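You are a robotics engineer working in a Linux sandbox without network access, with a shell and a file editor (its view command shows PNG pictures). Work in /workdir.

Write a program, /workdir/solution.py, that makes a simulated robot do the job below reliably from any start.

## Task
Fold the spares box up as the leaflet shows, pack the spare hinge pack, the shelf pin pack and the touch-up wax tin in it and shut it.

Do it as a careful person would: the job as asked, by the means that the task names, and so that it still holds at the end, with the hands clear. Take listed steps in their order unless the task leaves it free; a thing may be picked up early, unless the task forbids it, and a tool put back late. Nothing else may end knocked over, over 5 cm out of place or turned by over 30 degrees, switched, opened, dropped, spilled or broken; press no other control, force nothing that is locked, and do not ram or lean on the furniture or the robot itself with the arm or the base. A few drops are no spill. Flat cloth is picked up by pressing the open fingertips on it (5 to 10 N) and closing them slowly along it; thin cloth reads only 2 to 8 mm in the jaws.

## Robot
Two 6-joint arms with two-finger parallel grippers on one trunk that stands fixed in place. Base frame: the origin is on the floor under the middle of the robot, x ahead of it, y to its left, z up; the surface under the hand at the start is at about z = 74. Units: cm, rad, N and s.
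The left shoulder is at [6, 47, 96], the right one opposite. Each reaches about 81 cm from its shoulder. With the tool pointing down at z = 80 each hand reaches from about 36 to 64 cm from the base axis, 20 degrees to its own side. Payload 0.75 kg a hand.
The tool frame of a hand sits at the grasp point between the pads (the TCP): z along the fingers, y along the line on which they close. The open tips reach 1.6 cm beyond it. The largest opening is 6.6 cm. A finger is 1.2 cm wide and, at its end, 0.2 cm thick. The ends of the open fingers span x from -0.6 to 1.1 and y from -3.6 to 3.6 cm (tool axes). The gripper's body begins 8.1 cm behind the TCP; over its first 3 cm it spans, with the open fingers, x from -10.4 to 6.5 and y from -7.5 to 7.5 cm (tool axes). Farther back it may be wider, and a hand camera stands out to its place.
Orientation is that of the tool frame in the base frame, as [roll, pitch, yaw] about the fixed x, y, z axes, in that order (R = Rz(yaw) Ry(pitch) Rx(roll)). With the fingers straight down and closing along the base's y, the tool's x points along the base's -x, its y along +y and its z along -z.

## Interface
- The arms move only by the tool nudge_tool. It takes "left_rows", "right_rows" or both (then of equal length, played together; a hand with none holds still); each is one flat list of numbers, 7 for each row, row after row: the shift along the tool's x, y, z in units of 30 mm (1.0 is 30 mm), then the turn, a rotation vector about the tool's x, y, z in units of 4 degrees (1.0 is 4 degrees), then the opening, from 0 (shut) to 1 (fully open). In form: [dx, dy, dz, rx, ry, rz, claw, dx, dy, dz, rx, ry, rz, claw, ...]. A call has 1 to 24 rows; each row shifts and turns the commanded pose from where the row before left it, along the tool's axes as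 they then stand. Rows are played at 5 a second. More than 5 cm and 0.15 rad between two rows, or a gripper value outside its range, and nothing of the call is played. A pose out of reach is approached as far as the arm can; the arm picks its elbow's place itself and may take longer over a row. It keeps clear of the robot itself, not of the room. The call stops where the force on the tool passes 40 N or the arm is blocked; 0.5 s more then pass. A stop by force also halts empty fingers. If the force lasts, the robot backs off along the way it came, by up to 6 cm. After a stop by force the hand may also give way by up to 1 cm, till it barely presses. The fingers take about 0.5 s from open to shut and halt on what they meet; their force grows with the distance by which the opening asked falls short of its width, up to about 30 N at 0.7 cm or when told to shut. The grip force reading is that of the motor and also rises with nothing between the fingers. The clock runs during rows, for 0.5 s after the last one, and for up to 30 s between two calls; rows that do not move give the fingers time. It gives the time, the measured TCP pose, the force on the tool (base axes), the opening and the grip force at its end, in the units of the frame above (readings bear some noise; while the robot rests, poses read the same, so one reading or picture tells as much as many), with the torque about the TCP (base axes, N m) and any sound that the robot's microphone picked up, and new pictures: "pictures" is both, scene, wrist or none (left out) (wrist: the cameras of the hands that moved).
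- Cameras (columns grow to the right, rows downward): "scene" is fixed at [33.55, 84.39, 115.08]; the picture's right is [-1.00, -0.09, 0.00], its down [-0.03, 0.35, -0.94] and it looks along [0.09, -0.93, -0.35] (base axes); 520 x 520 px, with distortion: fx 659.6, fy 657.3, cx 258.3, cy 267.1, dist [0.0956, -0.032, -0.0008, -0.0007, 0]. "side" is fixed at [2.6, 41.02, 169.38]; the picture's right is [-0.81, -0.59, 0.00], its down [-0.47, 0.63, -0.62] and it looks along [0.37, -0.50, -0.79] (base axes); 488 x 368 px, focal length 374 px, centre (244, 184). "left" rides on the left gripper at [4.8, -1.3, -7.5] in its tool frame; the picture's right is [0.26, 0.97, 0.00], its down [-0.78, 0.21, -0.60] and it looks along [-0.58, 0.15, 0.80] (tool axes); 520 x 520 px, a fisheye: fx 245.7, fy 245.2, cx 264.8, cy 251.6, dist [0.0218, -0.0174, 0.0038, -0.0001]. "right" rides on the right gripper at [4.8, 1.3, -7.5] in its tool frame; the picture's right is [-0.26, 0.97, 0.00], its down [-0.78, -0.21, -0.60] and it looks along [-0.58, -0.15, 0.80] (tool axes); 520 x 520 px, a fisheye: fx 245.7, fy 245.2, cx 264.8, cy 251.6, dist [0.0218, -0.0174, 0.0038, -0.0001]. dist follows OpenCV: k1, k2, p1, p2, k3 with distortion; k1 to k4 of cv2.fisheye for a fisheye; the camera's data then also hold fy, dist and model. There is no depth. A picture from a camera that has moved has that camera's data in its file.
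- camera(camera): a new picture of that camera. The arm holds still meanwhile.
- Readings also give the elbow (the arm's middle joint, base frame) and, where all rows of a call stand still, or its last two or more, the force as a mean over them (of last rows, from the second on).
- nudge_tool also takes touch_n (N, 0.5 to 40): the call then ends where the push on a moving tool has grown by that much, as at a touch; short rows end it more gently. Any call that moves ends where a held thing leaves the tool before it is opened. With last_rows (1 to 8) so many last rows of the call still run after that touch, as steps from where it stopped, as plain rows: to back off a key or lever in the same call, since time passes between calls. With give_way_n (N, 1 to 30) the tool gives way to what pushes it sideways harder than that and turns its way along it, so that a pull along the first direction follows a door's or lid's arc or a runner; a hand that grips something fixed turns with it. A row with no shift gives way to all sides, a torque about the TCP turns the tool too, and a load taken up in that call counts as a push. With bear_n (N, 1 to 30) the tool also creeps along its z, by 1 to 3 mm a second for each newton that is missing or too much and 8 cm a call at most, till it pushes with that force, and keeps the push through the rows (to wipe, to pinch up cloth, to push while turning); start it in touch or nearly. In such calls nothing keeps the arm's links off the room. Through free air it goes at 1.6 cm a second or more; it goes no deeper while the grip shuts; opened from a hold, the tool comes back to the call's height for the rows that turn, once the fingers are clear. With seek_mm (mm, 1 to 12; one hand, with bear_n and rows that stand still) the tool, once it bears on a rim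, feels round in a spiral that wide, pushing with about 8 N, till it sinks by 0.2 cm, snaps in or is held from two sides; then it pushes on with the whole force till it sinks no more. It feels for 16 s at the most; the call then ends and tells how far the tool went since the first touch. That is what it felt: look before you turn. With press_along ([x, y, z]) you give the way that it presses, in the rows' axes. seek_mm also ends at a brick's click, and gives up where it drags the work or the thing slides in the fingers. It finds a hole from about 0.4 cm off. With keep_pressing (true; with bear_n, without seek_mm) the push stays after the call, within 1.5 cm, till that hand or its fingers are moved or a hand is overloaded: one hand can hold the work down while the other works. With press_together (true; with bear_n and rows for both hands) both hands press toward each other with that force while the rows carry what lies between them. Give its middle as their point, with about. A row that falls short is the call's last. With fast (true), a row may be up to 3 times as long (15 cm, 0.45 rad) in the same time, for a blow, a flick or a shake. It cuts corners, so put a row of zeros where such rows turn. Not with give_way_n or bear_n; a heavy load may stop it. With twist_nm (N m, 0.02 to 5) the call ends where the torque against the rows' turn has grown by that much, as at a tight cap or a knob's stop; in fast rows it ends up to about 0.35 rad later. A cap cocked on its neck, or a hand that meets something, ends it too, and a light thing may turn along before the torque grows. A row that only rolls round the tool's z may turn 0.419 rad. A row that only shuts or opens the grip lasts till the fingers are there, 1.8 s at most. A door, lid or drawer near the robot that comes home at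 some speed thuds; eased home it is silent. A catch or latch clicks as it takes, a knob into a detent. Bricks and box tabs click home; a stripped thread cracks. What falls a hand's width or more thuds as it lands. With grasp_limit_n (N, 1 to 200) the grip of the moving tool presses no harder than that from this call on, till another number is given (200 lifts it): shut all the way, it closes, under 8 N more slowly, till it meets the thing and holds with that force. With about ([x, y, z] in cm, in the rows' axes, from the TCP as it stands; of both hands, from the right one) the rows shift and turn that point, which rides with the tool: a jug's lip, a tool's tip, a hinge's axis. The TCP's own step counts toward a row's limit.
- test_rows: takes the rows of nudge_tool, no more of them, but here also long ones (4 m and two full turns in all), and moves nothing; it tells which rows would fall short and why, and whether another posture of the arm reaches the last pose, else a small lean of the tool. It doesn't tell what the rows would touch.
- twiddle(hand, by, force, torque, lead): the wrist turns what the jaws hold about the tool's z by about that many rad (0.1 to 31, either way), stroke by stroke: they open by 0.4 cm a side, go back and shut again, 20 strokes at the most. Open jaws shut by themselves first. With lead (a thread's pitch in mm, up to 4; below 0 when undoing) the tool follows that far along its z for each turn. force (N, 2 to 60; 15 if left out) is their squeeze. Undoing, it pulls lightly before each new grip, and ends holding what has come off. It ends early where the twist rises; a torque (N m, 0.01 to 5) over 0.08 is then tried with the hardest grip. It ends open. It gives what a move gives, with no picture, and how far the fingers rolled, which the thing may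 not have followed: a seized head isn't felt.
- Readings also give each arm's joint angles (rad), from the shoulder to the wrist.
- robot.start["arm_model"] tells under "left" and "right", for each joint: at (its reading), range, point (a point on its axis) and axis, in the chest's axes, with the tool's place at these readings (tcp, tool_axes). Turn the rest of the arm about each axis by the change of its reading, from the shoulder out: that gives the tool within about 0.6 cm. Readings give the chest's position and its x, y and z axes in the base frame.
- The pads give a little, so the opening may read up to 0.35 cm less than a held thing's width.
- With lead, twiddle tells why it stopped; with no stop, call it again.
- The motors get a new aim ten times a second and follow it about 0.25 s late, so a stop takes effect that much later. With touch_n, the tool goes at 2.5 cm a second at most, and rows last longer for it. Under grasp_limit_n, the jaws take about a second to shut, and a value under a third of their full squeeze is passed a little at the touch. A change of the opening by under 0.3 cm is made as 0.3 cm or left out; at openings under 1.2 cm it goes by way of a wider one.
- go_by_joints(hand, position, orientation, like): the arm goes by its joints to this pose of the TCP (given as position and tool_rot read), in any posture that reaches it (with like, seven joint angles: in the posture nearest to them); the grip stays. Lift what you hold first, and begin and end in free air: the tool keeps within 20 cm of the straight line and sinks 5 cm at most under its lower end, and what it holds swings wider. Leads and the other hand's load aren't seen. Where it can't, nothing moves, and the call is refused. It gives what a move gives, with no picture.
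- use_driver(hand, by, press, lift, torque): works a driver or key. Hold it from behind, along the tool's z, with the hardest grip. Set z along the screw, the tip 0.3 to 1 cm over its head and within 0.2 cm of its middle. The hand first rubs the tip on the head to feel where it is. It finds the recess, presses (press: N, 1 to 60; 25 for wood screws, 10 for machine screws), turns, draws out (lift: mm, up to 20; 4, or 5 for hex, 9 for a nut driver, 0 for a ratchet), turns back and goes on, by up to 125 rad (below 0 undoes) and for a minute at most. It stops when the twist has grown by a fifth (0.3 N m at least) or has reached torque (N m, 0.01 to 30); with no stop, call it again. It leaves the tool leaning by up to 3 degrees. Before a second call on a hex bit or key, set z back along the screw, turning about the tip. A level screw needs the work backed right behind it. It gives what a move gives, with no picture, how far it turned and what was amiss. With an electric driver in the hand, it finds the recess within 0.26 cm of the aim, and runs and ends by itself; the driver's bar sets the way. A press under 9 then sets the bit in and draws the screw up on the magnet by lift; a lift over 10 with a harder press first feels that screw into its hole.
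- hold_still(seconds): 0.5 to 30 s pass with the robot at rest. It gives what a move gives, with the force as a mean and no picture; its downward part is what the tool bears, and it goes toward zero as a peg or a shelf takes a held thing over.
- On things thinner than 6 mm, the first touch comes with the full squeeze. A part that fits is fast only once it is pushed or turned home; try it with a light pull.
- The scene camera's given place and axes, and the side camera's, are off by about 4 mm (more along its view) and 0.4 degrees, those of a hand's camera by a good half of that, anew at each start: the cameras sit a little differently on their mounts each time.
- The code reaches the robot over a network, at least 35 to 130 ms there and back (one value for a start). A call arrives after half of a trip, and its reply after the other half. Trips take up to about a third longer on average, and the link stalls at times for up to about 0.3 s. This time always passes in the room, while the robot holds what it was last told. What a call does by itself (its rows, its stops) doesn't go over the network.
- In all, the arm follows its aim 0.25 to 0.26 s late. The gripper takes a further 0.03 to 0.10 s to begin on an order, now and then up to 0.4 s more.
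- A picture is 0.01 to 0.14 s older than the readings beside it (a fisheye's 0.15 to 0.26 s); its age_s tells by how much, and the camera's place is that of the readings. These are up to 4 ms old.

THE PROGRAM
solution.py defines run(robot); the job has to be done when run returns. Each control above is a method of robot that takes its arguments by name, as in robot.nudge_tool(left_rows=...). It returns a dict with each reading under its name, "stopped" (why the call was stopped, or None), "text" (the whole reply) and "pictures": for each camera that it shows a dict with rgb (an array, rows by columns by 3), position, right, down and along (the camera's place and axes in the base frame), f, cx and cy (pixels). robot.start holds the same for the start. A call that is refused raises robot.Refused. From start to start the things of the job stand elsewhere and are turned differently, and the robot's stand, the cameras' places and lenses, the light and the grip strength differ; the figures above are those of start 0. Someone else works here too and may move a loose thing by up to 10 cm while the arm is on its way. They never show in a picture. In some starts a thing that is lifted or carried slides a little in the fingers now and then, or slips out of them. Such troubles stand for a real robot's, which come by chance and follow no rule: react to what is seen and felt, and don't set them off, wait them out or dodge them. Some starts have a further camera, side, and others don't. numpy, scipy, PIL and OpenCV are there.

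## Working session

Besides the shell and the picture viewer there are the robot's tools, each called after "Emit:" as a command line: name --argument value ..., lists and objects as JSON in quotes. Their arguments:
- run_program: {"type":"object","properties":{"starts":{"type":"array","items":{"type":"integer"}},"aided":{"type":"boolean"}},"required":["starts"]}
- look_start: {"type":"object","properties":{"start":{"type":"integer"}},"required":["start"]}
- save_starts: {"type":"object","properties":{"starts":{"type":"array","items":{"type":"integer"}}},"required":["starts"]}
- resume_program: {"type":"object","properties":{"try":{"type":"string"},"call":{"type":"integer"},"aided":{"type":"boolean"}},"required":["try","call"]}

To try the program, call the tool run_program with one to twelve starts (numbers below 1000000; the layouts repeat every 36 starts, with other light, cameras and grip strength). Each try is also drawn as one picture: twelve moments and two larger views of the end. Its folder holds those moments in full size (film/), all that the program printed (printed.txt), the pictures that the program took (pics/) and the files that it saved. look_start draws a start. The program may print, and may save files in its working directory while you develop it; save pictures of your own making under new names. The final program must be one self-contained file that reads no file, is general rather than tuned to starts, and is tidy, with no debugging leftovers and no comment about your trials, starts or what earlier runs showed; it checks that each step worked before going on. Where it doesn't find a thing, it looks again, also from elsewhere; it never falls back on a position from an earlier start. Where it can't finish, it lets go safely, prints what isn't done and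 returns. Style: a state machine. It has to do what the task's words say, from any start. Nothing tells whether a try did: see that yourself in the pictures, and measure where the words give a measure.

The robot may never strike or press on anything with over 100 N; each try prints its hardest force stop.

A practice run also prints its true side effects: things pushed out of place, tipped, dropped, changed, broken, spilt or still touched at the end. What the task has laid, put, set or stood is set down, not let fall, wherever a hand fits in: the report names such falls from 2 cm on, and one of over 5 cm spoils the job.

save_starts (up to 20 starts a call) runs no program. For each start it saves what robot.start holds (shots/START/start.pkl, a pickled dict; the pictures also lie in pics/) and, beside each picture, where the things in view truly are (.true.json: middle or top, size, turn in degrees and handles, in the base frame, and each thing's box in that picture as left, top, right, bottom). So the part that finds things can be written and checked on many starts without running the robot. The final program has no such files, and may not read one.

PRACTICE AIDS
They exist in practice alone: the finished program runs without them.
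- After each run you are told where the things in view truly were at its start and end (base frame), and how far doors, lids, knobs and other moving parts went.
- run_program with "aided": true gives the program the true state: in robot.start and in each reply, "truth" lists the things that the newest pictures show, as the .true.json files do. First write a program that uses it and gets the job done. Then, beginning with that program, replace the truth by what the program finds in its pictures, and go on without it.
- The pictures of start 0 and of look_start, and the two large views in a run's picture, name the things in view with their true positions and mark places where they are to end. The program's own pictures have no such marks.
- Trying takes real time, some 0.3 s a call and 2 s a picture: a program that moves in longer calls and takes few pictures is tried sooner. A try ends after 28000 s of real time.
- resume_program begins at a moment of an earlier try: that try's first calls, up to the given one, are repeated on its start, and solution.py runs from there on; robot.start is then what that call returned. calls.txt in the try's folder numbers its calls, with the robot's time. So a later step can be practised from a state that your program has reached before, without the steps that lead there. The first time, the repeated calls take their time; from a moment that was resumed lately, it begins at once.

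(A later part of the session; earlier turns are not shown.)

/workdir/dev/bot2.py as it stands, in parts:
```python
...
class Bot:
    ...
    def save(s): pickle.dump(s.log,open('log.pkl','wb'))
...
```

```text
start 183: the program ran to its end; ended at 1933 s after 911 calls; force stops 0; side effects: none; picture: runs/132_start183/film.png
truly, at the start (base frame, cm): spares box middle [50.4, -1.0, 74.1], turned 5.0 degrees; spare hinge pack middle [38.2, -29.8, 75.2], turned -70.0 degrees; spares box inside top [50.4, -0.8, 74.3], turned 5.0 degrees; shelf pin pack middle [32.3, -16.8, 75.1], turned 3.0 degrees; touch-up wax tin middle [31.9, 44.7, 75.2], turned -160.0 degrees; spares box left back ear middle [37.2, 9.1, 74.1], turned to 0.0 degrees (shut 90.0, open 0.0); spares box left front ear middle [39.2, -13.3, 74.1], turned to -0.0 degrees (shut 90.0, open 0.0); spares box left lid wing middle [37.3, 20.4, 74.1], turned to 0.0 degrees (shut 90.0, open 0.0); spares box left side middle [38.2, -2.1, 74.1], turned to 0.0 degrees (shut 90.0, open 0.0); spares box back wall middle [49.5, 10.3, 74.1], turned to -0.0 degrees (shut 90.0, open 0.0); spares box lid middle [48.5, 21.0, 74.1], turned to 0.0 degrees (shut 90.0, open 0.0); spares box front wall middle [51.4, -12.3, 74.1], turned to -0.0 degrees (shut 90.0, open 0.0); spares box wall top middle [51.7, -15.3, 74.1], turned to -0.0 degrees (shut 90.0, open 0.0); spares box inner wall middle [51.9, -18.2, 74.1], turned to -0.0 degrees (shut 90.0, open 0.0); spares box lid flap middle [47.6, 31.3, 74.1], turned to 0.0 degrees (shut 90.0, open 0.0); spares box right lid wing middle [59.7, 22.4, 74.1], turned to 0.0 degrees (shut 90.0, open 0.0)
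truly, at the end (base frame, cm): spares box middle [38.2, -7.5, 74.1], turned -4.0 degrees; spare hinge pack middle [42.0, -7.8, 75.5], turned 86.0 degrees; spares box inside top [38.3, -7.3, 74.3], turned -4.0 degrees; shelf pin pack middle [34.1, -10.5, 75.4], turned 86.0 degrees; touch-up wax tin middle [34.9, -3.3, 75.5], turned 107.0 degrees; spares box wall top middle [37.6, -15.8, 79.5], turned to 84.0 degrees (shut 90.0, open 0.0); spares box left front ear middle [30.9, -15.3, 76.8], turned to 89.6 degrees (shut 90.0, open 0.0); spares box front wall middle [37.6, -16.1, 76.8], turned to 89.5 degrees (shut 90.0, open 0.0); spares box inner wall middle [37.6, -15.4, 76.9], turned to 95.2 degrees (shut 90.0, open 0.0); spares box lid flap middle [37.7, -15.0, 76.8], turned to 86.1 degrees (shut 90.0, open 0.0); spares box right front ear middle [44.3, -16.3, 76.8], turned to 89.6 degrees (shut 90.0, open 0.0); spares box lid middle [38.3, -6.8, 79.2], turned to 93.7 degrees (shut 90.0, open 0.0); spares box left side middle [28.6, -6.7, 76.8], turned to 89.5 degrees (shut 90.0, open 0.0); spares box left lid wing middle [29.1, -6.3, 77.2], turned to 90.9 degrees (shut 90.0, open 0.0); spares box right lid wing middle [47.4, -7.8, 77.2], turned to 90.7 degrees (shut 90.0, open 0.0); spares box right side middle [47.9, -8.2, 76.8], turned to 89.5 degrees (shut 90.0, open 0.0)
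truly, parts that move: spares box left back ear turns from 90 (shut) to 0 (open) degrees: 0 at the start, -50.5 to 139.1 on the way, 89.5 at the end; spares box left front ear turns from 90 (shut) to 0 (open) degrees: -0 at the start, -50.5 to 143.9 on the way, 89.6 at the end; spares box left lid wing turns from 90 (shut) to 0 (open) degrees: 0 at the start, 0 to 153.7 on the way, 90.9 at the end; spares box left side turns from 90 (shut) to 0 (open) degrees: 0 at the start, 0 to 152.4 on the way, 89.5 at the end; spares box back wall turns from 90 (shut) to 0 (open) degrees: -0 at the start, -0.4 to 90.5 on the way, 87.8 at the end; spares box lid turns from 90 (shut) to 0 (open) degrees: 0 at the start, -1.5 to 93.7 on the way, 93.7 at the end; spares box front wall turns from 90 (shut) to 0 (open) degrees: -0 at the start, -0.2 to 89.9 on the way, 89.5 at the end; spares box wall top turns from 90 (shut) to 0 (open) degrees: -0 at the start, -0.7 to 106.3 on the way, 84 at the end

start 184: the program ran to its end; ended at 1794 s after 818 calls; force stops 0; side effects: none; picture: runs/132_start184/film.png
truly, at the start (base frame, cm): spares box middle [34.7, -12.6, 74.1], turned 13.0 degrees; spare hinge pack middle [55.5, -26.3, 75.2], turned -150.0 degrees; spares box inside top [34.7, -12.4, 74.3], turned 13.0 degrees; shelf pin pack middle [36.3, -41.3, 75.1], turned 8.0 degrees; touch-up wax tin middle [41.0, 42.0, 75.2], turned 34.0 degrees; spares box lid middle [29.8, 9.0, 74.1], turned to 0.0 degrees (shut 90.0, open 0.0); spares box back wall middle [32.2, -1.5, 74.1], turned to -0.0 degrees (shut 90.0, open 0.0); spares box left lid wing middle [18.8, 6.8, 74.1], turned to 0.0 degrees (shut 90.0, open 0.0); spares box front wall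 middle [37.2, -23.6, 74.1], turned to -0.0 degrees (shut 90.0, open 0.0); spares box wall top middle [37.9, -26.5, 74.1], turned to -0.0 degrees (shut 90.0, open 0.0); spares box left back ear middle [20.2, -4.3, 74.1], turned to 0.0 degrees (shut 90.0, open 0.0); spares box inner wall middle [38.5, -29.4, 74.1], turned to -0.0 degrees (shut 90.0, open 0.0); spares box left front ear middle [25.2, -26.3, 74.1], turned to -0.0 degrees (shut 90.0, open 0.0); spares box right lid wing middle [40.7, 11.8, 74.1], turned to 0.0 degrees (shut 90.0, open 0.0); spares box lid flap middle [27.5, 19.1, 74.1], turned to 0.0 degrees (shut 90.0, open 0.0); spares box right back ear middle [44.2, 1.1, 74.1], turned to 0.0 degrees (shut 90.0, open 0.0)
truly, at the end (base frame, cm): spares box middle [38.3, -7.3, 74.1], turned -4.0 degrees; spare hinge pack middle [41.7, -7.1, 75.5], turned -95.0 degrees; spares box inside top [38.3, -7.1, 74.3], turned -4.0 degrees; shelf pin pack middle [34.1, -10.2, 75.4], turned 87.0 degrees; touch-up wax tin middle [34.7, -3.3, 75.5], turned -54.0 degrees; spares box wall top middle [37.7, -15.6, 79.5], turned to 80.5 degrees (shut 90.0, open 0.0); spares box left front ear middle [31.0, -15.1, 76.8], turned to 89.6 degrees (shut 90.0, open 0.0); spares box front wall middle [37.7, -16.0, 76.8], turned to 89.5 degrees (shut 90.0, open 0.0); spares box inner wall middle [37.8, -15.3, 77.0], turned to 98.6 degrees (shut 90.0, open 0.0); spares box lid flap middle [37.8, -14.8, 76.8], turned to 86.1 degrees (shut 90.0, open 0.0); spares box right front ear middle [44.4, -16.1, 76.8], turned to 89.6 degrees (shut 90.0, open 0.0); spares box lid middle [38.4, -6.6, 79.2], turned to 93.8 degrees (shut 90.0, open 0.0); spares box left side middle [28.7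, -6.6, 76.8], turned to 89.5 degrees (shut 90.0, open 0.0); spares box left lid wing middle [29.2, -6.2, 77.1], turned to 91.5 degrees (shut 90.0, open 0.0); spares box right lid wing middle [47.5, -7.6, 77.1], turned to 92.0 degrees (shut 90.0, open 0.0); spares box right side middle [48.0, -8.0, 76.8], turned to 89.5 degrees (shut 90.0, open 0.0)
truly, parts that move: spares box lid turns from 90 (shut) to 0 (open) degrees: 0 at the start, -1.6 to 93.8 on the way, 93.8 at the end; spares box back wall turns from 90 (shut) to 0 (open) degrees: -0 at the start, -0.3 to 90.5 on the way, 87.9 at the end; spares box left lid wing turns from 90 (shut) to 0 (open) degrees: 0 at the start, 0 to 154 on the way, 91.5 at the end; spares box front wall turns from 90 (shut) to 0 (open) degrees: -0 at the start, -0.1 to 90.5 on the way, 89.5 at the end; spares box wall top turns from 90 (shut) to 0 (open) degrees: -0 at the start, -0.9 to 104.1 on the way, 80.5 at the end; spares box left back ear turns from 90 (shut) to 0 (open) degrees: 0 at the start, -50.5 to 142.6 on the way, 89.5 at the end; spares box inner wall turns from 90 (shut) to 0 (open) degrees: -0 at the start, -0 to 109.4 on the way, 98.6 at the end; spares box left front ear turns from 90 (shut) to 0 (open) degrees: -0 at the start, -50.5 to 144.9 on the way, 89.6 at the end

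start 185: the program ran to its end; ended at 1914 s after 875 calls; force stops 0; side effects: none; picture: runs/132_start185/film.png
truly, at the start (base frame, cm): spares box middle [47.3, -6.1, 74.1], turned 7.0 degrees; spare hinge pack middle [57.7, -39.7, 75.2], turned 174.0 degrees; spares box inside top [47.2, -5.9, 74.3], turned 7.0 degrees; shelf pin pack middle [34.4, -34.7, 75.1], turned 51.0 degrees; touch-up wax tin middle [41.1, 36.7, 75.2], turned -119.0 degrees; spares box inner wall middle [49.3, -23.2, 74.1], turned to -0.0 degrees (shut 90.0, open 0.0); spares box wall top middle [49.0, -20.3, 74.1], turned to -0.0 degrees (shut 90.0, open 0.0); spares box left front ear middle [36.4, -18.7, 74.1], turned to -0.0 degrees (shut 90.0, open 0.0); spares box front wall middle [48.6, -17.4, 74.1], turned to -0.0 degrees (shut 90.0, open 0.0); spares box left back ear middle [33.7, 3.6, 74.1], turned to 0.0 degrees (shut 90.0, open 0.0); spares box left lid wing middle [33.4, 14.9, 74.1], turned to 0.0 degrees (shut 90.0, open 0.0); spares box left side middle [35.0, -7.6, 74.1], turned to 0.0 degrees (shut 90.0, open 0.0); spares box back wall middle [45.9, 5.1, 74.1], turned to -0.0 degrees (shut 90.0, open 0.0); spares box right front ear middle [60.8, -15.8, 74.1], turned to -0.0 degrees (shut 90.0, open 0.0); spares box lid middle [44.6, 15.9, 74.1], turned to 0.0 degrees (shut 90.0, open 0.0); spares box lid flap middle [43.4, 26.1, 74.1], turned to 0.0 degrees (shut 90.0, open 0.0)
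truly, at the end (base frame, cm): spares box middle [38.8, -8.2, 74.1], turned -5.0 degrees; spare hinge pack middle [42.3, -8.4, 75.5], turned -95.0 degrees; spares box inside top [38.8, -8.0, 74.3], turned -5.0 degrees; shelf pin pack middle [34.7, -11.4, 75.4], turned 85.0 degrees; touch-up wax tin middle [35.3, -4.4, 75.5], turned 179.0 degrees; spares box wall top middle [38.1, -16.5, 79.5], turned to 79.0 degrees (shut 90.0, open 0.0); spares box left front ear middle [31.4, -16.0, 76.8], turned to 89.6 degrees (shut 90.0, open 0.0); spares box front wall middle [38.1, -16.9, 76.8], turned to 89.6 degrees (shut 90.0, open 0.0); spares box inner wall middle [38.1, -16.2, 77.0], turned to 100.1 degrees (shut 90.0, open 0.0); spares box lid flap middle [38.2, -15.7, 76.7], turned to 85.8 degrees (shut 90.0, open 0.0); spares box right front ear middle [44.8, -17.1, 76.8], turned to 89.6 degrees (shut 90.0, open 0.0); spares box lid middle [38.9, -7.5, 79.2], turned to 94.0 degrees (shut 90.0, open 0.0); spares box left side middle [29.2, -7.4, 76.8], turned to 89.7 degrees (shut 90.0, open 0.0); spares box left lid wing middle [29.8, -7.0, 77.1], turned to 92.7 degrees (shut 90.0, open 0.0); spares box right lid wing middle [47.8, -8.5, 77.1], turned to 95.9 degrees (shut 90.0, open 0.0); spares box right side middle [48.4, -9.0, 76.8], turned to 89.5 degrees (shut 90.0, open 0.0)
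truly, parts that move: spares box inner wall turns from 90 (shut) to 0 (open) degrees: -0 at the start, -0 to 109.9 on the way, 100.1 at the end; spares box wall top turns from 90 (shut) to 0 (open) degrees: -0 at the start, -1.3 to 103.6 on the way, 79 at the end; spares box left front ear turns from 90 (shut) to 0 (open) degrees: -0 at the start, -54.2 to 144.5 on the way, 89.6 at the end; spares box front wall turns from 90 (shut) to 0 (open) degrees: -0 at the start, -0.2 to 90.5 on the way, 89.6 at the end; spares box left back ear turns from 90 (shut) to 0 (open) degrees: 0 at the start, -54.1 to 146 on the way, 89.5 at the end; spares box left lid wing turns from 90 (shut) to 0 (open) degrees: 0 at the start, 0 to 155.3 on the way, 92.7 at the end; spares box left side turns from 90 (shut) to 0 (open) degrees: 0 at the start, 0 to 153.4 on the way, 89.7 at the end; spares box back wall turns from 90 (shut) to 0 (open) degrees: -0 at the start, -0.6 to 90.5 on the way, 87.7 at the end

start 186: the program ran to its end; ended at 1947 s after 895 calls; force stops 0; side effects: none; picture: runs/132_start186/film.png
truly, at the start (base frame, cm): spares box middle [40.1, -3.1, 74.1], turned 17.0 degrees; spare hinge pack middle [52.4, -29.7, 75.2], turned 24.0 degrees; spares box inside top [40.1, -2.9, 74.3], turned 17.0 degrees; shelf pin pack middle [44.9, -39.8, 75.1], turned -51.0 degrees; touch-up wax tin middle [44.0, 44.4, 75.2], turned -38.0 degrees; spares box back wall middle [36.9, 7.8, 74.1], turned to -0.0 degrees (shut 90.0, open 0.0); spares box lid middle [33.8, 18.1, 74.1], turned to 0.0 degrees (shut 90.0, open 0.0); spares box right lid wing middle [44.5, 21.7, 74.1], turned to 0.0 degrees (shut 90.0, open 0.0); spares box right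 back ear middle [48.7, 11.2, 74.1], turned to 0.0 degrees (shut 90.0, open 0.0); spares box left front ear middle [31.6, -17.4, 74.1], turned to -0.0 degrees (shut 90.0, open 0.0); spares box wall top middle [44.2, -16.8, 74.1], turned to -0.0 degrees (shut 90.0, open 0.0); spares box inner wall middle [45.1, -19.6, 74.1], turned to -0.0 degrees (shut 90.0, open 0.0); spares box front wall middle [43.4, -13.9, 74.1], turned to -0.0 degrees (shut 90.0, open 0.0); spares box left lid wing middle [23.0, 15.3, 74.1], turned to 0.0 degrees (shut 90.0, open 0.0); spares box lid flap middle [30.9, 28.1, 74.1], turned to 0.0 degrees (shut 90.0, open 0.0); spares box left back ear middle [25.2, 4.2, 74.1], turned to 0.0 degrees (shut 90.0, open 0.0)
truly, at the end (base frame, cm): spares box middle [38.5, -7.9, 74.1], turned -5.0 degrees; spare hinge pack middle [42.0, -8.2, 75.5], turned 86.0 degrees; spares box inside top [38.5, -7.7, 74.3], turned -5.0 degrees; shelf pin pack middle [34.4, -11.2, 75.4], turned 86.0 degrees; touch-up wax tin middle [34.8, -3.8, 75.5], turned -119.0 degrees; spares box wall top middle [37.8, -16.2, 79.5], turned to 82.6 degrees (shut 90.0, open 0.0); spares box left front ear middle [31.1, -15.6, 76.8], turned to 89.6 degrees (shut 90.0, open 0.0); spares box front wall middle [37.8, -16.5, 76.8], turned to 89.5 degrees (shut 90.0, open 0.0); spares box inner wall middle [37.9, -15.8, 76.9], turned to 96.7 degrees (shut 90.0, open 0.0); spares box lid flap middle [37.9, -15.4, 76.7], turned to 85.5 degrees (shut 90.0, open 0.0); spares box right front ear middle [44.5, -16.7, 76.8], turned to 89.6 degrees (shut 90.0, open 0.0); spares box lid middle [38.6, -7.2, 79.2], turned to 94.1 degrees (shut 90.0, open 0.0); spares box left side middle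 [28.9, -7.1, 76.8], turned to 89.6 degrees (shut 90.0, open 0.0); spares box left lid wing middle [29.4, -6.7, 77.1], turned to 92.2 degrees (shut 90.0, open 0.0); spares box right side middle [48.1, -8.6, 76.8], turned to 89.6 degrees (shut 90.0, open 0.0); spares box right lid wing middle [47.7, -8.2, 77.1], turned to 90.7 degrees (shut 90.0, open 0.0)
truly, parts that move: spares box back wall turns from 90 (shut) to 0 (open) degrees: -0 at the start, -0.4 to 90.5 on the way, 87.7 at the end; spares box lid turns from 90 (shut) to 0 (open) degrees: 0 at the start, -1.6 to 94.1 on the way, 94.1 at the end; spares box right lid wing turns from 90 (shut) to 0 (open) degrees: 0 at the start, 0 to 153.4 on the way, 90.7 at the end; spares box right back ear turns from 90 (shut) to 0 (open) degrees: 0 at the start, -29.4 to 144.6 on the way, 89.5 at the end; spares box left front ear turns from 90 (shut) to 0 (open) degrees: -0 at the start, -62.3 to 139.6 on the way, 89.6 at the end; spares box wall top turns from 90 (shut) to 0 (open) degrees: -0 at the start, -0.7 to 103.8 on the way, 82.6 at the end; spares box inner wall turns from 90 (shut) to 0 (open) degrees: -0 at the start, -0 to 109.1 on the way, 96.7 at the end; spares box front wall turns from 90 (shut) to 0 (open) degrees: -0 at the start, -0.2 to 89.9 on the way, 89.5 at the end

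start 187: the program ran to its end; ended at 1937 s after 909 calls; force stops 1, the hardest at 40 N; side effects: none; picture: runs/132_start187/film.png
truly, at the start (base frame, cm): spares box middle [34.6, -13.9, 74.1], turned -22.0 degrees; spare hinge pack middle [56.7, -31.4, 75.2], turned 109.0 degrees; spares box inside top [34.7, -13.7, 74.3], turned -22.0 degrees; shelf pin pack middle [42.3, -39.5, 75.1], turned 160.0 degrees; touch-up wax tin middle [48.3, 37.5, 75.2], turned 95.0 degrees; spares box back wall middle [38.8, -3.4, 74.1], turned to -0.0 degrees (shut 90.0, open 0.0); spares box left back ear middle [27.4, 1.1, 74.1], turned to 0.0 degrees (shut 90.0, open 0.0); spares box left lid wing middle [32.5, 11.2, 74.1], turned to 0.0 degrees (shut 90.0, open 0.0); spares box lid middle [42.8, 6.7, 74.1], turned to 0.0 degrees (shut 90.0, open 0.0); spares box front wall middle [30.4, -24.4, 74.1], turned to -0.0 degrees (shut 90.0, open 0.0); spares box wall top middle [29.3, -27.2, 74.1], turned to -0.0 degrees (shut 90.0, open 0.0); spares box left side middle [23.2, -9.3, 74.1], turned to 0.0 degrees (shut 90.0, open 0.0); spares box lid flap middle [46.6, 16.3, 74.1], turned to 0.0 degrees (shut 90.0, open 0.0); spares box inner wall middle [28.2, -29.9, 74.1], turned to -0.0 degrees (shut 90.0, open 0.0); spares box right lid wing middle [53.4, 2.8, 74.1], turned to 0.0 degrees (shut 90.0, open 0.0); spares box right front ear middle [41.9, -28.9, 74.1], turned to -0.0 degrees (shut 90.0, open 0.0)
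truly, at the end (base frame, cm): spares box middle [37.2, -6.7, 74.1], turned -9.0 degrees; spare hinge pack middle [40.9, -7.2, 75.5], turned -99.0 degrees; spares box inside top [37.2, -6.5, 74.3], turned -9.0 degrees; shelf pin pack middle [33.3, -9.2, 75.4], turned -98.0 degrees; touch-up wax tin middle [33.7, -2.5, 75.5], turned 13.0 degrees; spares box wall top middle [36.0, -15.0, 79.5], turned to 81.0 degrees (shut 90.0, open 0.0); spares box front wall middle [35.9, -15.3, 76.8], turned to 89.5 degrees (shut 90.0, open 0.0); spares box left front ear middle [29.3, -14.0, 76.8], turned to 89.6 degrees (shut 90.0, open 0.0); spares box inner wall middle [36.0, -14.6, 76.9], turned to 98.1 degrees (shut 90.0, open 0.0); spares box lid flap middle [36.1, -14.1, 76.8], turned to 85.9 degrees (shut 90.0, open 0.0); spares box right front ear middle [42.6, -16.0, 76.8], turned to 89.6 degrees (shut 90.0, open 0.0); spares box lid middle [37.3, -6.0, 79.2], turned to 94.0 degrees (shut 90.0, open 0.0); spares box left side middle [27.6, -5.3, 76.8], turned to 89.8 degrees (shut 90.0, open 0.0); spares box left lid wing middle [28.3, -4.9, 77.1], turned to 94.1 degrees (shut 90.0, open 0.0); spares box right side middle [46.8, -8.1, 76.8], turned to 89.6 degrees (shut 90.0, open 0.0); spares box right lid wing middle [46.4, -7.6, 77.1], turned to 90.3 degrees (shut 90.0, open 0.0)
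truly, parts that move: spares box back wall turns from 90 (shut) to 0 (open) degrees: -0 at the start, -0.2 to 90.5 on the way, 87.7 at the end; spares box left back ear turns from 90 (shut) to 0 (open) degrees: 0 at the start, -58.1 to 145.6 on the way, 89.5 at the end; spares box left lid wing turns from 90 (shut) to 0 (open) degrees: 0 at the start, 0 to 158.3 on the way, 94.1 at the end; spares box lid turns from 90 (shut) to 0 (open) degrees: 0 at the start, -1.7 to 94 on the way, 94 at the end; spares box front wall turns from 90 (shut) to 0 (open) degrees: -0 at the start, -0.2 to 90.5 on the way, 89.5 at the end; spares box wall top turns from 90 (shut) to 0 (open) degrees: -0 at the start, -0.9 to 104 on the way, 81 at the end; spares box left side turns from 90 (shut) to 0 (open) degrees: 0 at the start, 0 to 154.6 on the way, 89.8 at the end; spares box lid flap turns from 90 (shut) to 0 (open) degrees: 0 at the start, -13.4 to 128.6 on the way, 85.9 at the end
sides: stopped in row 12 (right hand): the force on the tool passed its limit at 40 N (the readings are from after the stop); the commanded pose is now the measured one

start 188: the program ran to its end; ended at 2053 s after 934 calls; force stops 0; side effects: none; picture: runs/132_start188/film.png
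truly, at the start (base frame, cm): spares box middle [46.5, 1.7, 74.1], turned -6.0 degrees; spare hinge pack middle [51.1, -41.1, 75.2], turned 150.0 degrees; spares box inside top [46.5, 1.9, 74.3], turned -6.0 degrees; shelf pin pack middle [29.6, -24.0, 75.1], turned 142.0 degrees; touch-up wax tin middle [33.1, 43.2, 75.2], turned 168.0 degrees; spares box inner wall middle [44.7, -15.4, 74.1], turned to -0.0 degrees (shut 90.0, open 0.0); spares box wall top middle [45.0, -12.5, 74.1], turned to -0.0 degrees (shut 90.0, open 0.0); spares box left front ear middle [33.1, -8.2, 74.1], turned to -0.0 degrees (shut 90.0, open 0.0); spares box front wall middle [45.3, -9.6, 74.1], turned to -0.0 degrees (shut 90.0, open 0.0); spares box left side middle [34.2, 3.0, 74.1], turned to 0.0 degrees (shut 90.0, open 0.0); spares box left back ear middle [35.4, 14.2, 74.1], turned to 0.0 degrees (shut 90.0, open 0.0); spares box right front ear middle [57.6, -10.7, 74.1], turned to -0.0 degrees (shut 90.0, open 0.0); spares box back wall middle [47.6, 13.0, 74.1], turned to -0.0 degrees (shut 90.0, open 0.0); spares box left lid wing middle [37.5, 25.2, 74.1], turned to 0.0 degrees (shut 90.0, open 0.0); spares box right side middle [58.7, 0.5, 74.1], turned to 0.0 degrees (shut 90.0, open 0.0); spares box lid middle [48.7, 23.7, 74.1], turned to 0.0 degrees (shut 90.0, open 0.0)
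truly, at the end (base frame, cm): spares box middle [38.5, -7.9, 74.1], turned -4.0 degrees; spare hinge pack middle [42.1, -8.0, 75.5], turned -93.0 degrees; spares box inside top [38.5, -7.7, 74.3], turned -4.0 degrees; shelf pin pack middle [34.4, -11.0, 75.4], turned -94.0 degrees; touch-up wax tin middle [34.8, -4.1, 75.5], turned 82.0 degrees; spares box wall top middle [37.9, -16.2, 79.5], turned to 81.6 degrees (shut 90.0, open 0.0); spares box left front ear middle [31.2, -15.8, 76.8], turned to 89.6 degrees (shut 90.0, open 0.0); spares box front wall middle [37.9, -16.5, 76.8], turned to 89.5 degrees (shut 90.0, open 0.0); spares box inner wall middle [37.9, -15.8, 76.9], turned to 97.6 degrees (shut 90.0, open 0.0); spares box lid flap middle [38.0, -15.4, 76.8], turned to 85.9 degrees (shut 90.0, open 0.0); spares box lid middle [38.5, -7.2, 79.2], turned to 93.9 degrees (shut 90.0, open 0.0); spares box left side middle [28.8, -7.2, 76.8], turned to 89.5 degrees (shut 90.0, open 0.0); spares box left lid wing middle [29.4, -6.9, 77.2], turned to 93.8 degrees (shut 90.0, open 0.0); spares box right lid wing middle [47.6, -8.0, 77.1], turned to 90.6 degrees (shut 90.0, open 0.0); spares box right side middle [48.1, -8.5, 76.8], turned to 89.5 degrees (shut 90.0, open 0.0); spares box left back ear middle [32.3, 0.9, 76.8], turned to 89.5 degrees (shut 90.0, open 0.0)
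truly, parts that move: spares box inner wall turns from 90 (shut) to 0 (open) degrees: -0 at the start, -0 to 109.6 on the way, 97.6 at the end; spares box wall top turns from 90 (shut) to 0 (open) degrees: -0 at the start, -0.6 to 103.6 on the way, 81.6 at the end; spares box left front ear turns from 90 (shut) to 0 (open) degrees: -0 at the start, -66.3 to 141.1 on the way, 89.6 at the end; spares box front wall turns from 90 (shut) to 0 (open) degrees: -0 at the start, -0.2 to 90.5 on the way, 89.5 at the end; spares box left side turns from 90 (shut) to 0 (open) degrees: 0 at the start, 0 to 157.1 on the way, 89.5 at the end; spares box left back ear turns from 90 (shut) to 0 (open) degrees: 0 at the start, -66.2 to 145.7 on the way, 89.5 at the end; spares box right front ear turns from 90 (shut) to 0 (open) degrees: -0 at the start, -50 to 145 on the way, 89.6 at the end; spares box back wall turns from 90 (shut) to 0 (open) degrees: -0 at the start, -0.5 to 90.5 on the way, 87.7 at the end

start 189: the program ran to its end; ended at 1878 s after 882 calls; force stops 1, the hardest at 40 N; side effects: none; picture: runs/132_start189/film.png
truly, at the start (base frame, cm): spares box middle [44.3, -9.2, 74.1], turned 7.0 degrees; spare hinge pack middle [33.2, -31.2, 75.2], turned 90.0 degrees; spares box inside top [44.3, -9.0, 74.3], turned 7.0 degrees; shelf pin pack middle [60.0, -34.9, 75.1], turned -13.0 degrees; touch-up wax tin middle [47.9, 37.9, 75.2], turned -25.0 degrees; spares box inner wall middle [46.5, -26.3, 74.1], turned to -0.0 degrees (shut 90.0, open 0.0); spares box wall top middle [46.1, -23.4, 74.1], turned to -0.0 degrees (shut 90.0, open 0.0); spares box front wall middle [45.7, -20.4, 74.1], turned to -0.0 degrees (shut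 90.0, open 0.0); spares box left lid wing middle [30.4, 11.8, 74.1], turned to 0.0 degrees (shut 90.0, open 0.0); spares box left back ear middle [30.7, 0.5, 74.1], turned to 0.0 degrees (shut 90.0, open 0.0); spares box left front ear middle [33.5, -21.8, 74.1], turned to -0.0 degrees (shut 90.0, open 0.0); spares box lid middle [41.6, 12.8, 74.1], turned to 0.0 degrees (shut 90.0, open 0.0); spares box back wall middle [42.9, 2.1, 74.1], turned to -0.0 degrees (shut 90.0, open 0.0); spares box right front ear middle [57.9, -18.8, 74.1], turned to -0.0 degrees (shut 90.0, open 0.0); spares box lid flap middle [40.3, 23.1, 74.1], turned to 0.0 degrees (shut 90.0, open 0.0); spares box left side middle [32.1, -10.7, 74.1], turned to 0.0 degrees (shut 90.0, open 0.0)
truly, at the end (base frame, cm): spares box middle [38.8, -7.4, 74.1], turned -3.0 degrees; spare hinge pack middle [42.3, -7.5, 75.5], turned -92.0 degrees; spares box inside top [38.8, -7.2, 74.3], turned -3.0 degrees; shelf pin pack middle [34.9, -10.4, 75.4], turned 87.0 degrees; touch-up wax tin middle [35.1, -3.4, 75.5], turned -113.0 degrees; spares box wall top middle [38.3, -15.7, 79.5], turned to 82.7 degrees (shut 90.0, open 0.0); spares box left front ear middle [31.6, -15.3, 76.8], turned to 89.6 degrees (shut 90.0, open 0.0); spares box front wall middle [38.3, -16.0, 76.8], turned to 89.5 degrees (shut 90.0, open 0.0); spares box inner wall middle [38.3, -15.3, 76.9], turned to 96.5 degrees (shut 90.0, open 0.0); spares box lid flap middle [38.4, -14.9, 76.8], turned to 85.9 degrees (shut 90.0, open 0.0); spares box right front ear middle [45.0, -16.1, 76.8], turned to 89.6 degrees (shut 90.0, open 0.0); spares box lid middle [38.8, -6.7, 79.2], turned to 93.9 degrees (shut 90.0, open 0.0);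 spares box left side middle [29.1, -6.8, 76.8], turned to 89.5 degrees (shut 90.0, open 0.0); spares box left lid wing middle [29.6, -6.4, 77.1], turned to 90.1 degrees (shut 90.0, open 0.0); spares box right lid wing middle [48.0, -7.4, 77.1], turned to 91.0 degrees (shut 90.0, open 0.0); spares box right side middle [48.4, -7.9, 76.8], turned to 89.5 degrees (shut 90.0, open 0.0)
truly, parts that move: spares box inner wall turns from 90 (shut) to 0 (open) degrees: -0 at the start, -0 to 109.7 on the way, 96.5 at the end; spares box wall top turns from 90 (shut) to 0 (open) degrees: -0 at the start, -0.6 to 105.2 on the way, 82.7 at the end; spares box front wall turns from 90 (shut) to 0 (open) degrees: -0 at the start, -0.2 to 90.5 on the way, 89.5 at the end; spares box left lid wing turns from 90 (shut) to 0 (open) degrees: 0 at the start, 0 to 151.8 on the way, 90.1 at the end; spares box left back ear turns from 90 (shut) to 0 (open) degrees: 0 at the start, -57.4 to 146.6 on the way, 89.5 at the end; spares box left front ear turns from 90 (shut) to 0 (open) degrees: -0 at the start, -57.4 to 143.1 on the way, 89.6 at the end; spares box lid turns from 90 (shut) to 0 (open) degrees: 0 at the start, -2.5 to 93.9 on the way, 93.9 at the end; spares box back wall turns from 90 (shut) to 0 (open) degrees: -0 at the start, -0.2 to 90.5 on the way, 87.7 at the end
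sides: stopped in row 13 (right hand): the force on the tool passed its limit at 40 N (the readings are from after the stop); the commanded pose is now the measured one

start 190: the program ran to its end; ended at 2059 s after 973 calls; force stops 0; side effects: none; picture: runs/132_start190/film.png
truly, at the start (base frame, cm): spares box middle [44.3, -11.0, 74.1], turned 19.0 degrees; spare hinge pack middle [67.2, -35.3, 75.2], turned -145.0 degrees; spares box inside top [44.2, -10.9, 74.3], turned 19.0 degrees; shelf pin pack middle [40.3, -42.5, 75.1], turned 70.0 degrees; touch-up wax tin middle [52.2, 31.3, 75.2], turned -49.0 degrees; spares box back wall middle [40.5, -0.4, 74.1], turned to -0.0 degrees (shut 90.0, open 0.0); spares box lid middle [36.9, 9.8, 74.1], turned to 0.0 degrees (shut 90.0, open 0.0); spares box left back ear middle [28.9, -4.5, 74.1], turned to 0.0 degrees (shut 90.0, open 0.0); spares box left lid wing middle [26.2, 6.4, 74.1], turned to 0.0 degrees (shut 90.0, open 0.0); spares box right lid wing middle [47.4, 13.9, 74.1], turned to 0.0 degrees (shut 90.0, open 0.0); spares box right back ear middle [52.1, 3.7, 74.1], turned to 0.0 degrees (shut 90.0, open 0.0); spares box lid flap middle [33.5, 19.6, 74.1], turned to 0.0 degrees (shut 90.0, open 0.0); spares box left side middle [32.7, -15.1, 74.1], turned to 0.0 degrees (shut 90.0, open 0.0); spares box left front ear middle [36.4, -25.7, 74.1], turned to -0.0 degrees (shut 90.0, open 0.0); spares box wall top middle [49.0, -24.5, 74.1], turned to -0.0 degrees (shut 90.0, open 0.0); spares box front wall middle [48.0, -21.7, 74.1], turned to -0.0 degrees (shut 90.0, open 0.0)
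truly, at the end (base frame, cm): spares box middle [37.4, -8.3, 74.1], turned -4.0 degrees; spare hinge pack middle [41.0, -8.8, 75.5], turned -93.0 degrees; spares box inside top [37.4, -8.1, 74.3], turned -4.0 degrees; shelf pin pack middle [33.4, -11.7, 75.4], turned 86.0 degrees; touch-up wax tin middle [34.0, -4.1, 75.5], turned -132.0 degrees; spares box wall top middle [36.8, -16.7, 79.5], turned to 82.3 degrees (shut 90.0, open 0.0); spares box left front ear middle [30.1, -16.2, 76.8], turned to 89.6 degrees (shut 90.0, open 0.0); spares box front wall middle [36.8, -17.0, 76.8], turned to 89.5 degrees (shut 90.0, open 0.0); spares box inner wall middle [36.9, -16.3, 76.9], turned to 96.9 degrees (shut 90.0, open 0.0); spares box lid flap middle [36.9, -15.8, 76.7], turned to 85.7 degrees (shut 90.0, open 0.0); spares box right front ear middle [43.6, -17.1, 76.8], turned to 89.6 degrees (shut 90.0, open 0.0); spares box lid middle [37.4, -7.6, 79.2], turned to 94.1 degrees (shut 90.0, open 0.0); spares box left side middle [27.7, -7.7, 76.8], turned to 89.7 degrees (shut 90.0, open 0.0); spares box left lid wing middle [28.3, -7.3, 77.1], turned to 92.9 degrees (shut 90.0, open 0.0); spares box right lid wing middle [46.4, -8.5, 77.1], turned to 96.5 degrees (shut 90.0, open 0.0); spares box right side middle [47.0, -8.9, 76.8], turned to 89.6 degrees (shut 90.0, open 0.0)
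truly, parts that move: spares box back wall turns from 90 (shut) to 0 (open) degrees: -0 at the start, -0.1 to 90.5 on the way, 87.7 at the end; spares box lid turns from 90 (shut) to 0 (open) degrees: 0 at the start, -1.7 to 94.1 on the way, 94.1 at the end; spares box left back ear turns from 90 (shut) to 0 (open) degrees: 0 at the start, -53 to 149.4 on the way, 89.5 at the end; spares box left lid wing turns from 90 (shut) to 0 (open) degrees: 0 at the start, 0 to 155.5 on the way, 92.9 at the end; spares box right lid wing turns from 90 (shut) to 0 (open) degrees: 0 at the start, 0 to 162.5 on the way, 96.5 at the end; spares box right back ear turns from 90 (shut) to 0 (open) degrees: 0 at the start, -28.1 to 140.6 on the way, 89.5 at the end; spares box lid flap turns from 90 (shut) to 0 (open) degrees: 0 at the start, -11.8 to 128.3 on the way, 85.7 at the end; spares box left side turns from 90 (shut) to 0 (open) degrees: 0 at the start, 0 to 153.1 on the way, 89.7 at the end

start 191: the program ran to its end; ended at 2157 s after 980 calls; force stops 0; side effects: none; picture: runs/132_start191/film.png
truly, at the start (base frame, cm): spares box middle [38.6, -20.7, 74.1], turned 32.0 degrees; spare hinge pack middle [33.2, -43.0, 75.2], turned 150.0 degrees; spares box inside top [38.5, -20.5, 74.3], turned 32.0 degrees; shelf pin pack middle [38.9, -53.3, 75.1], turned 82.0 degrees; touch-up wax tin middle [29.4, 23.5, 75.2], turned 34.0 degrees; spares box lid middle [26.7, -2.0, 74.1], turned to 0.0 degrees (shut 90.0, open 0.0); spares box right lid wing middle [36.0, 4.3, 74.1], turned to 0.0 degrees (shut 90.0, open 0.0); spares box lid flap middle [21.2, 6.7, 74.1], turned to 0.0 degrees (shut 90.0, open 0.0); spares box back wall middle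 [32.5, -11.1, 74.1], turned to -0.0 degrees (shut 90.0, open 0.0); spares box left lid wing middle [17.0, -7.7, 74.1], turned to 0.0 degrees (shut 90.0, open 0.0); spares box right back ear middle [42.9, -4.6, 74.1], turned to 0.0 degrees (shut 90.0, open 0.0); spares box left back ear middle [22.2, -17.8, 74.1], turned to 0.0 degrees (shut 90.0, open 0.0); spares box right side middle [49.0, -14.1, 74.1], turned to 0.0 degrees (shut 90.0, open 0.0); spares box left front ear middle [34.2, -36.8, 74.1], turned to -0.0 degrees (shut 90.0, open 0.0); spares box left side middle [28.2, -27.3, 74.1], turned to 0.0 degrees (shut 90.0, open 0.0); spares box front wall middle [44.7, -30.2, 74.1], turned to -0.0 degrees (shut 90.0, open 0.0)
truly, at the end (base frame, cm): spares box middle [39.2, -7.1, 74.1], turned -4.0 degrees; spare hinge pack middle [42.8, -7.1, 75.5], turned -94.0 degrees; spares box inside top [39.2, -7.0, 74.3], turned -4.0 degrees; shelf pin pack middle [35.1, -10.2, 75.4], turned -93.0 degrees; touch-up wax tin middle [35.9, -3.2, 75.5], turned -84.0 degrees; spares box wall top middle [38.6, -15.5, 79.5], turned to 82.7 degrees (shut 90.0, open 0.0); spares box left front ear middle [31.9, -14.9, 76.8], turned to 89.6 degrees (shut 90.0, open 0.0); spares box front wall middle [38.6, -15.8, 76.8], turned to 89.5 degrees (shut 90.0, open 0.0); spares box inner wall middle [38.6, -15.1, 76.9], turned to 96.4 degrees (shut 90.0, open 0.0); spares box lid flap middle [38.6, -14.7, 76.7], turned to 86.4 degrees (shut 90.0, open 0.0); spares box right front ear middle [45.3, -16.0, 76.8], turned to 89.6 degrees (shut 90.0, open 0.0); spares box lid middle [39.3, -6.5, 79.2], turned to 93.6 degrees (shut 90.0, open 0.0); spares box left side middle [29.6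, -6.4, 76.8], turned to 89.5 degrees (shut 90.0, open 0.0); spares box left lid wing middle [30.2, -6.1, 77.1], turned to 93.9 degrees (shut 90.0, open 0.0); spares box right lid wing middle [48.4, -7.4, 77.1], turned to 91.8 degrees (shut 90.0, open 0.0); spares box right side middle [48.9, -7.9, 76.8], turned to 89.6 degrees (shut 90.0, open 0.0)
truly, parts that move: spares box lid turns from 90 (shut) to 0 (open) degrees: 0 at the start, -2.4 to 93.6 on the way, 93.6 at the end; spares box right lid wing turns from 90 (shut) to 0 (open) degrees: 0 at the start, 0 to 154.6 on the way, 91.8 at the end; spares box lid flap turns from 90 (shut) to 0 (open) degrees: 0 at the start, -11.4 to 126.1 on the way, 86.4 at the end; spares box back wall turns from 90 (shut) to 0 (open) degrees: -0 at the start, -0.4 to 90.5 on the way, 88.3 at the end; spares box left lid wing turns from 90 (shut) to 0 (open) degrees: 0 at the start, 0 to 157.2 on the way, 93.9 at the end; spares box right back ear turns from 90 (shut) to 0 (open) degrees: 0 at the start, -55.4 to 143.5 on the way, 89.5 at the end; spares box left back ear turns from 90 (shut) to 0 (open) degrees: 0 at the start, -46 to 143.6 on the way, 89.5 at the end; spares box right side turns from 90 (shut) to 0 (open) degrees: 0 at the start, 0 to 154 on the way, 89.6 at the end
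```

```bash
cd /workdir && cmp solution.py runs/132_start180/solution.py && echo "same file" ; ls runs/132_start180/film; cat runs/132_start*/printed.txt | cut -c1-120; python3 - <<'E'
from PIL import Image,ImageDraw
import glob
ims=[]
for s in range(180,192):
    im=Image.open(f'/workdir/runs/132_start{s}/film.png').convert('RGB')
    if s==180: print(im.size)
    f=sorted(glob.glob(f'/workdir/runs/132_start{s}/film/*'))[-1]
    im=Image.open(f).convert('RGB');im.thumbnail((400,400));ImageDraw.Draw(im).text((5,20),str(s),fill='red');ims.append(im)
w,h=ims[0].size;S=Image.new('RGB',(4*w,3*h))
for k,im in enumerate(ims):S.paste(im,(k%4*w,k//4*h))
S.save('/workdir/v/ends132.png')
E
```

```text
same file
00_0s.png
01_55s.png
02_107s.png
03_185s.png
04_285s.png
05_480s.png
06_663s.png
07_871s.png
08_1077s.png
09_1333s.png
10_1655s.png
11_1960s.png
sides: stopped in row 12 (right hand): the force on the tool passed its limit at 40 N (the readings are from after the s
sides: stopped in row 13 (right hand): the force on the tool passed its limit at 40 N (the readings are from after the s
(1280, 1000)
```

View /workdir/v/ends132.png

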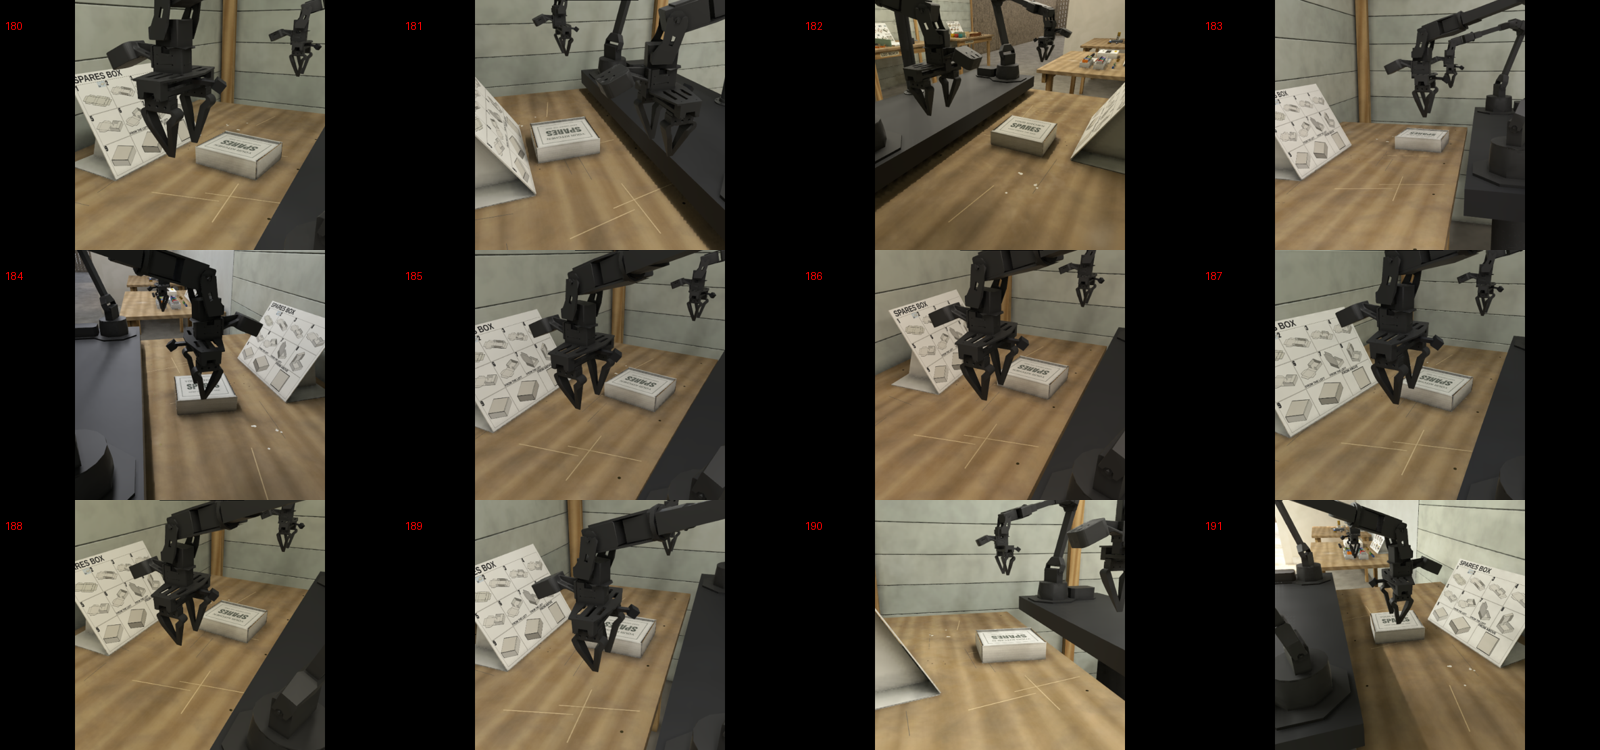

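View /workdir/runs/132_start187/film.png

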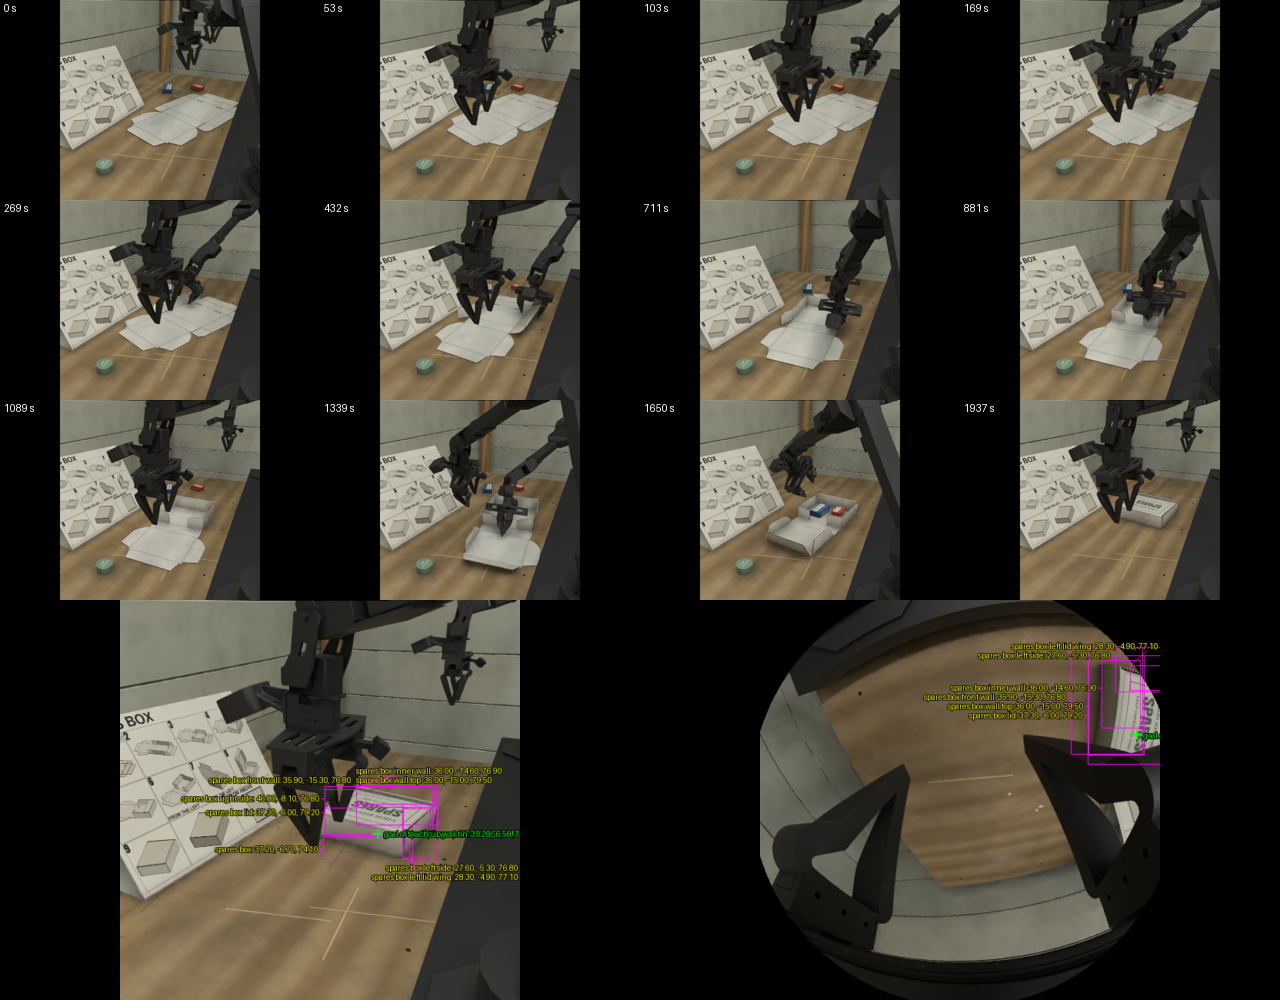

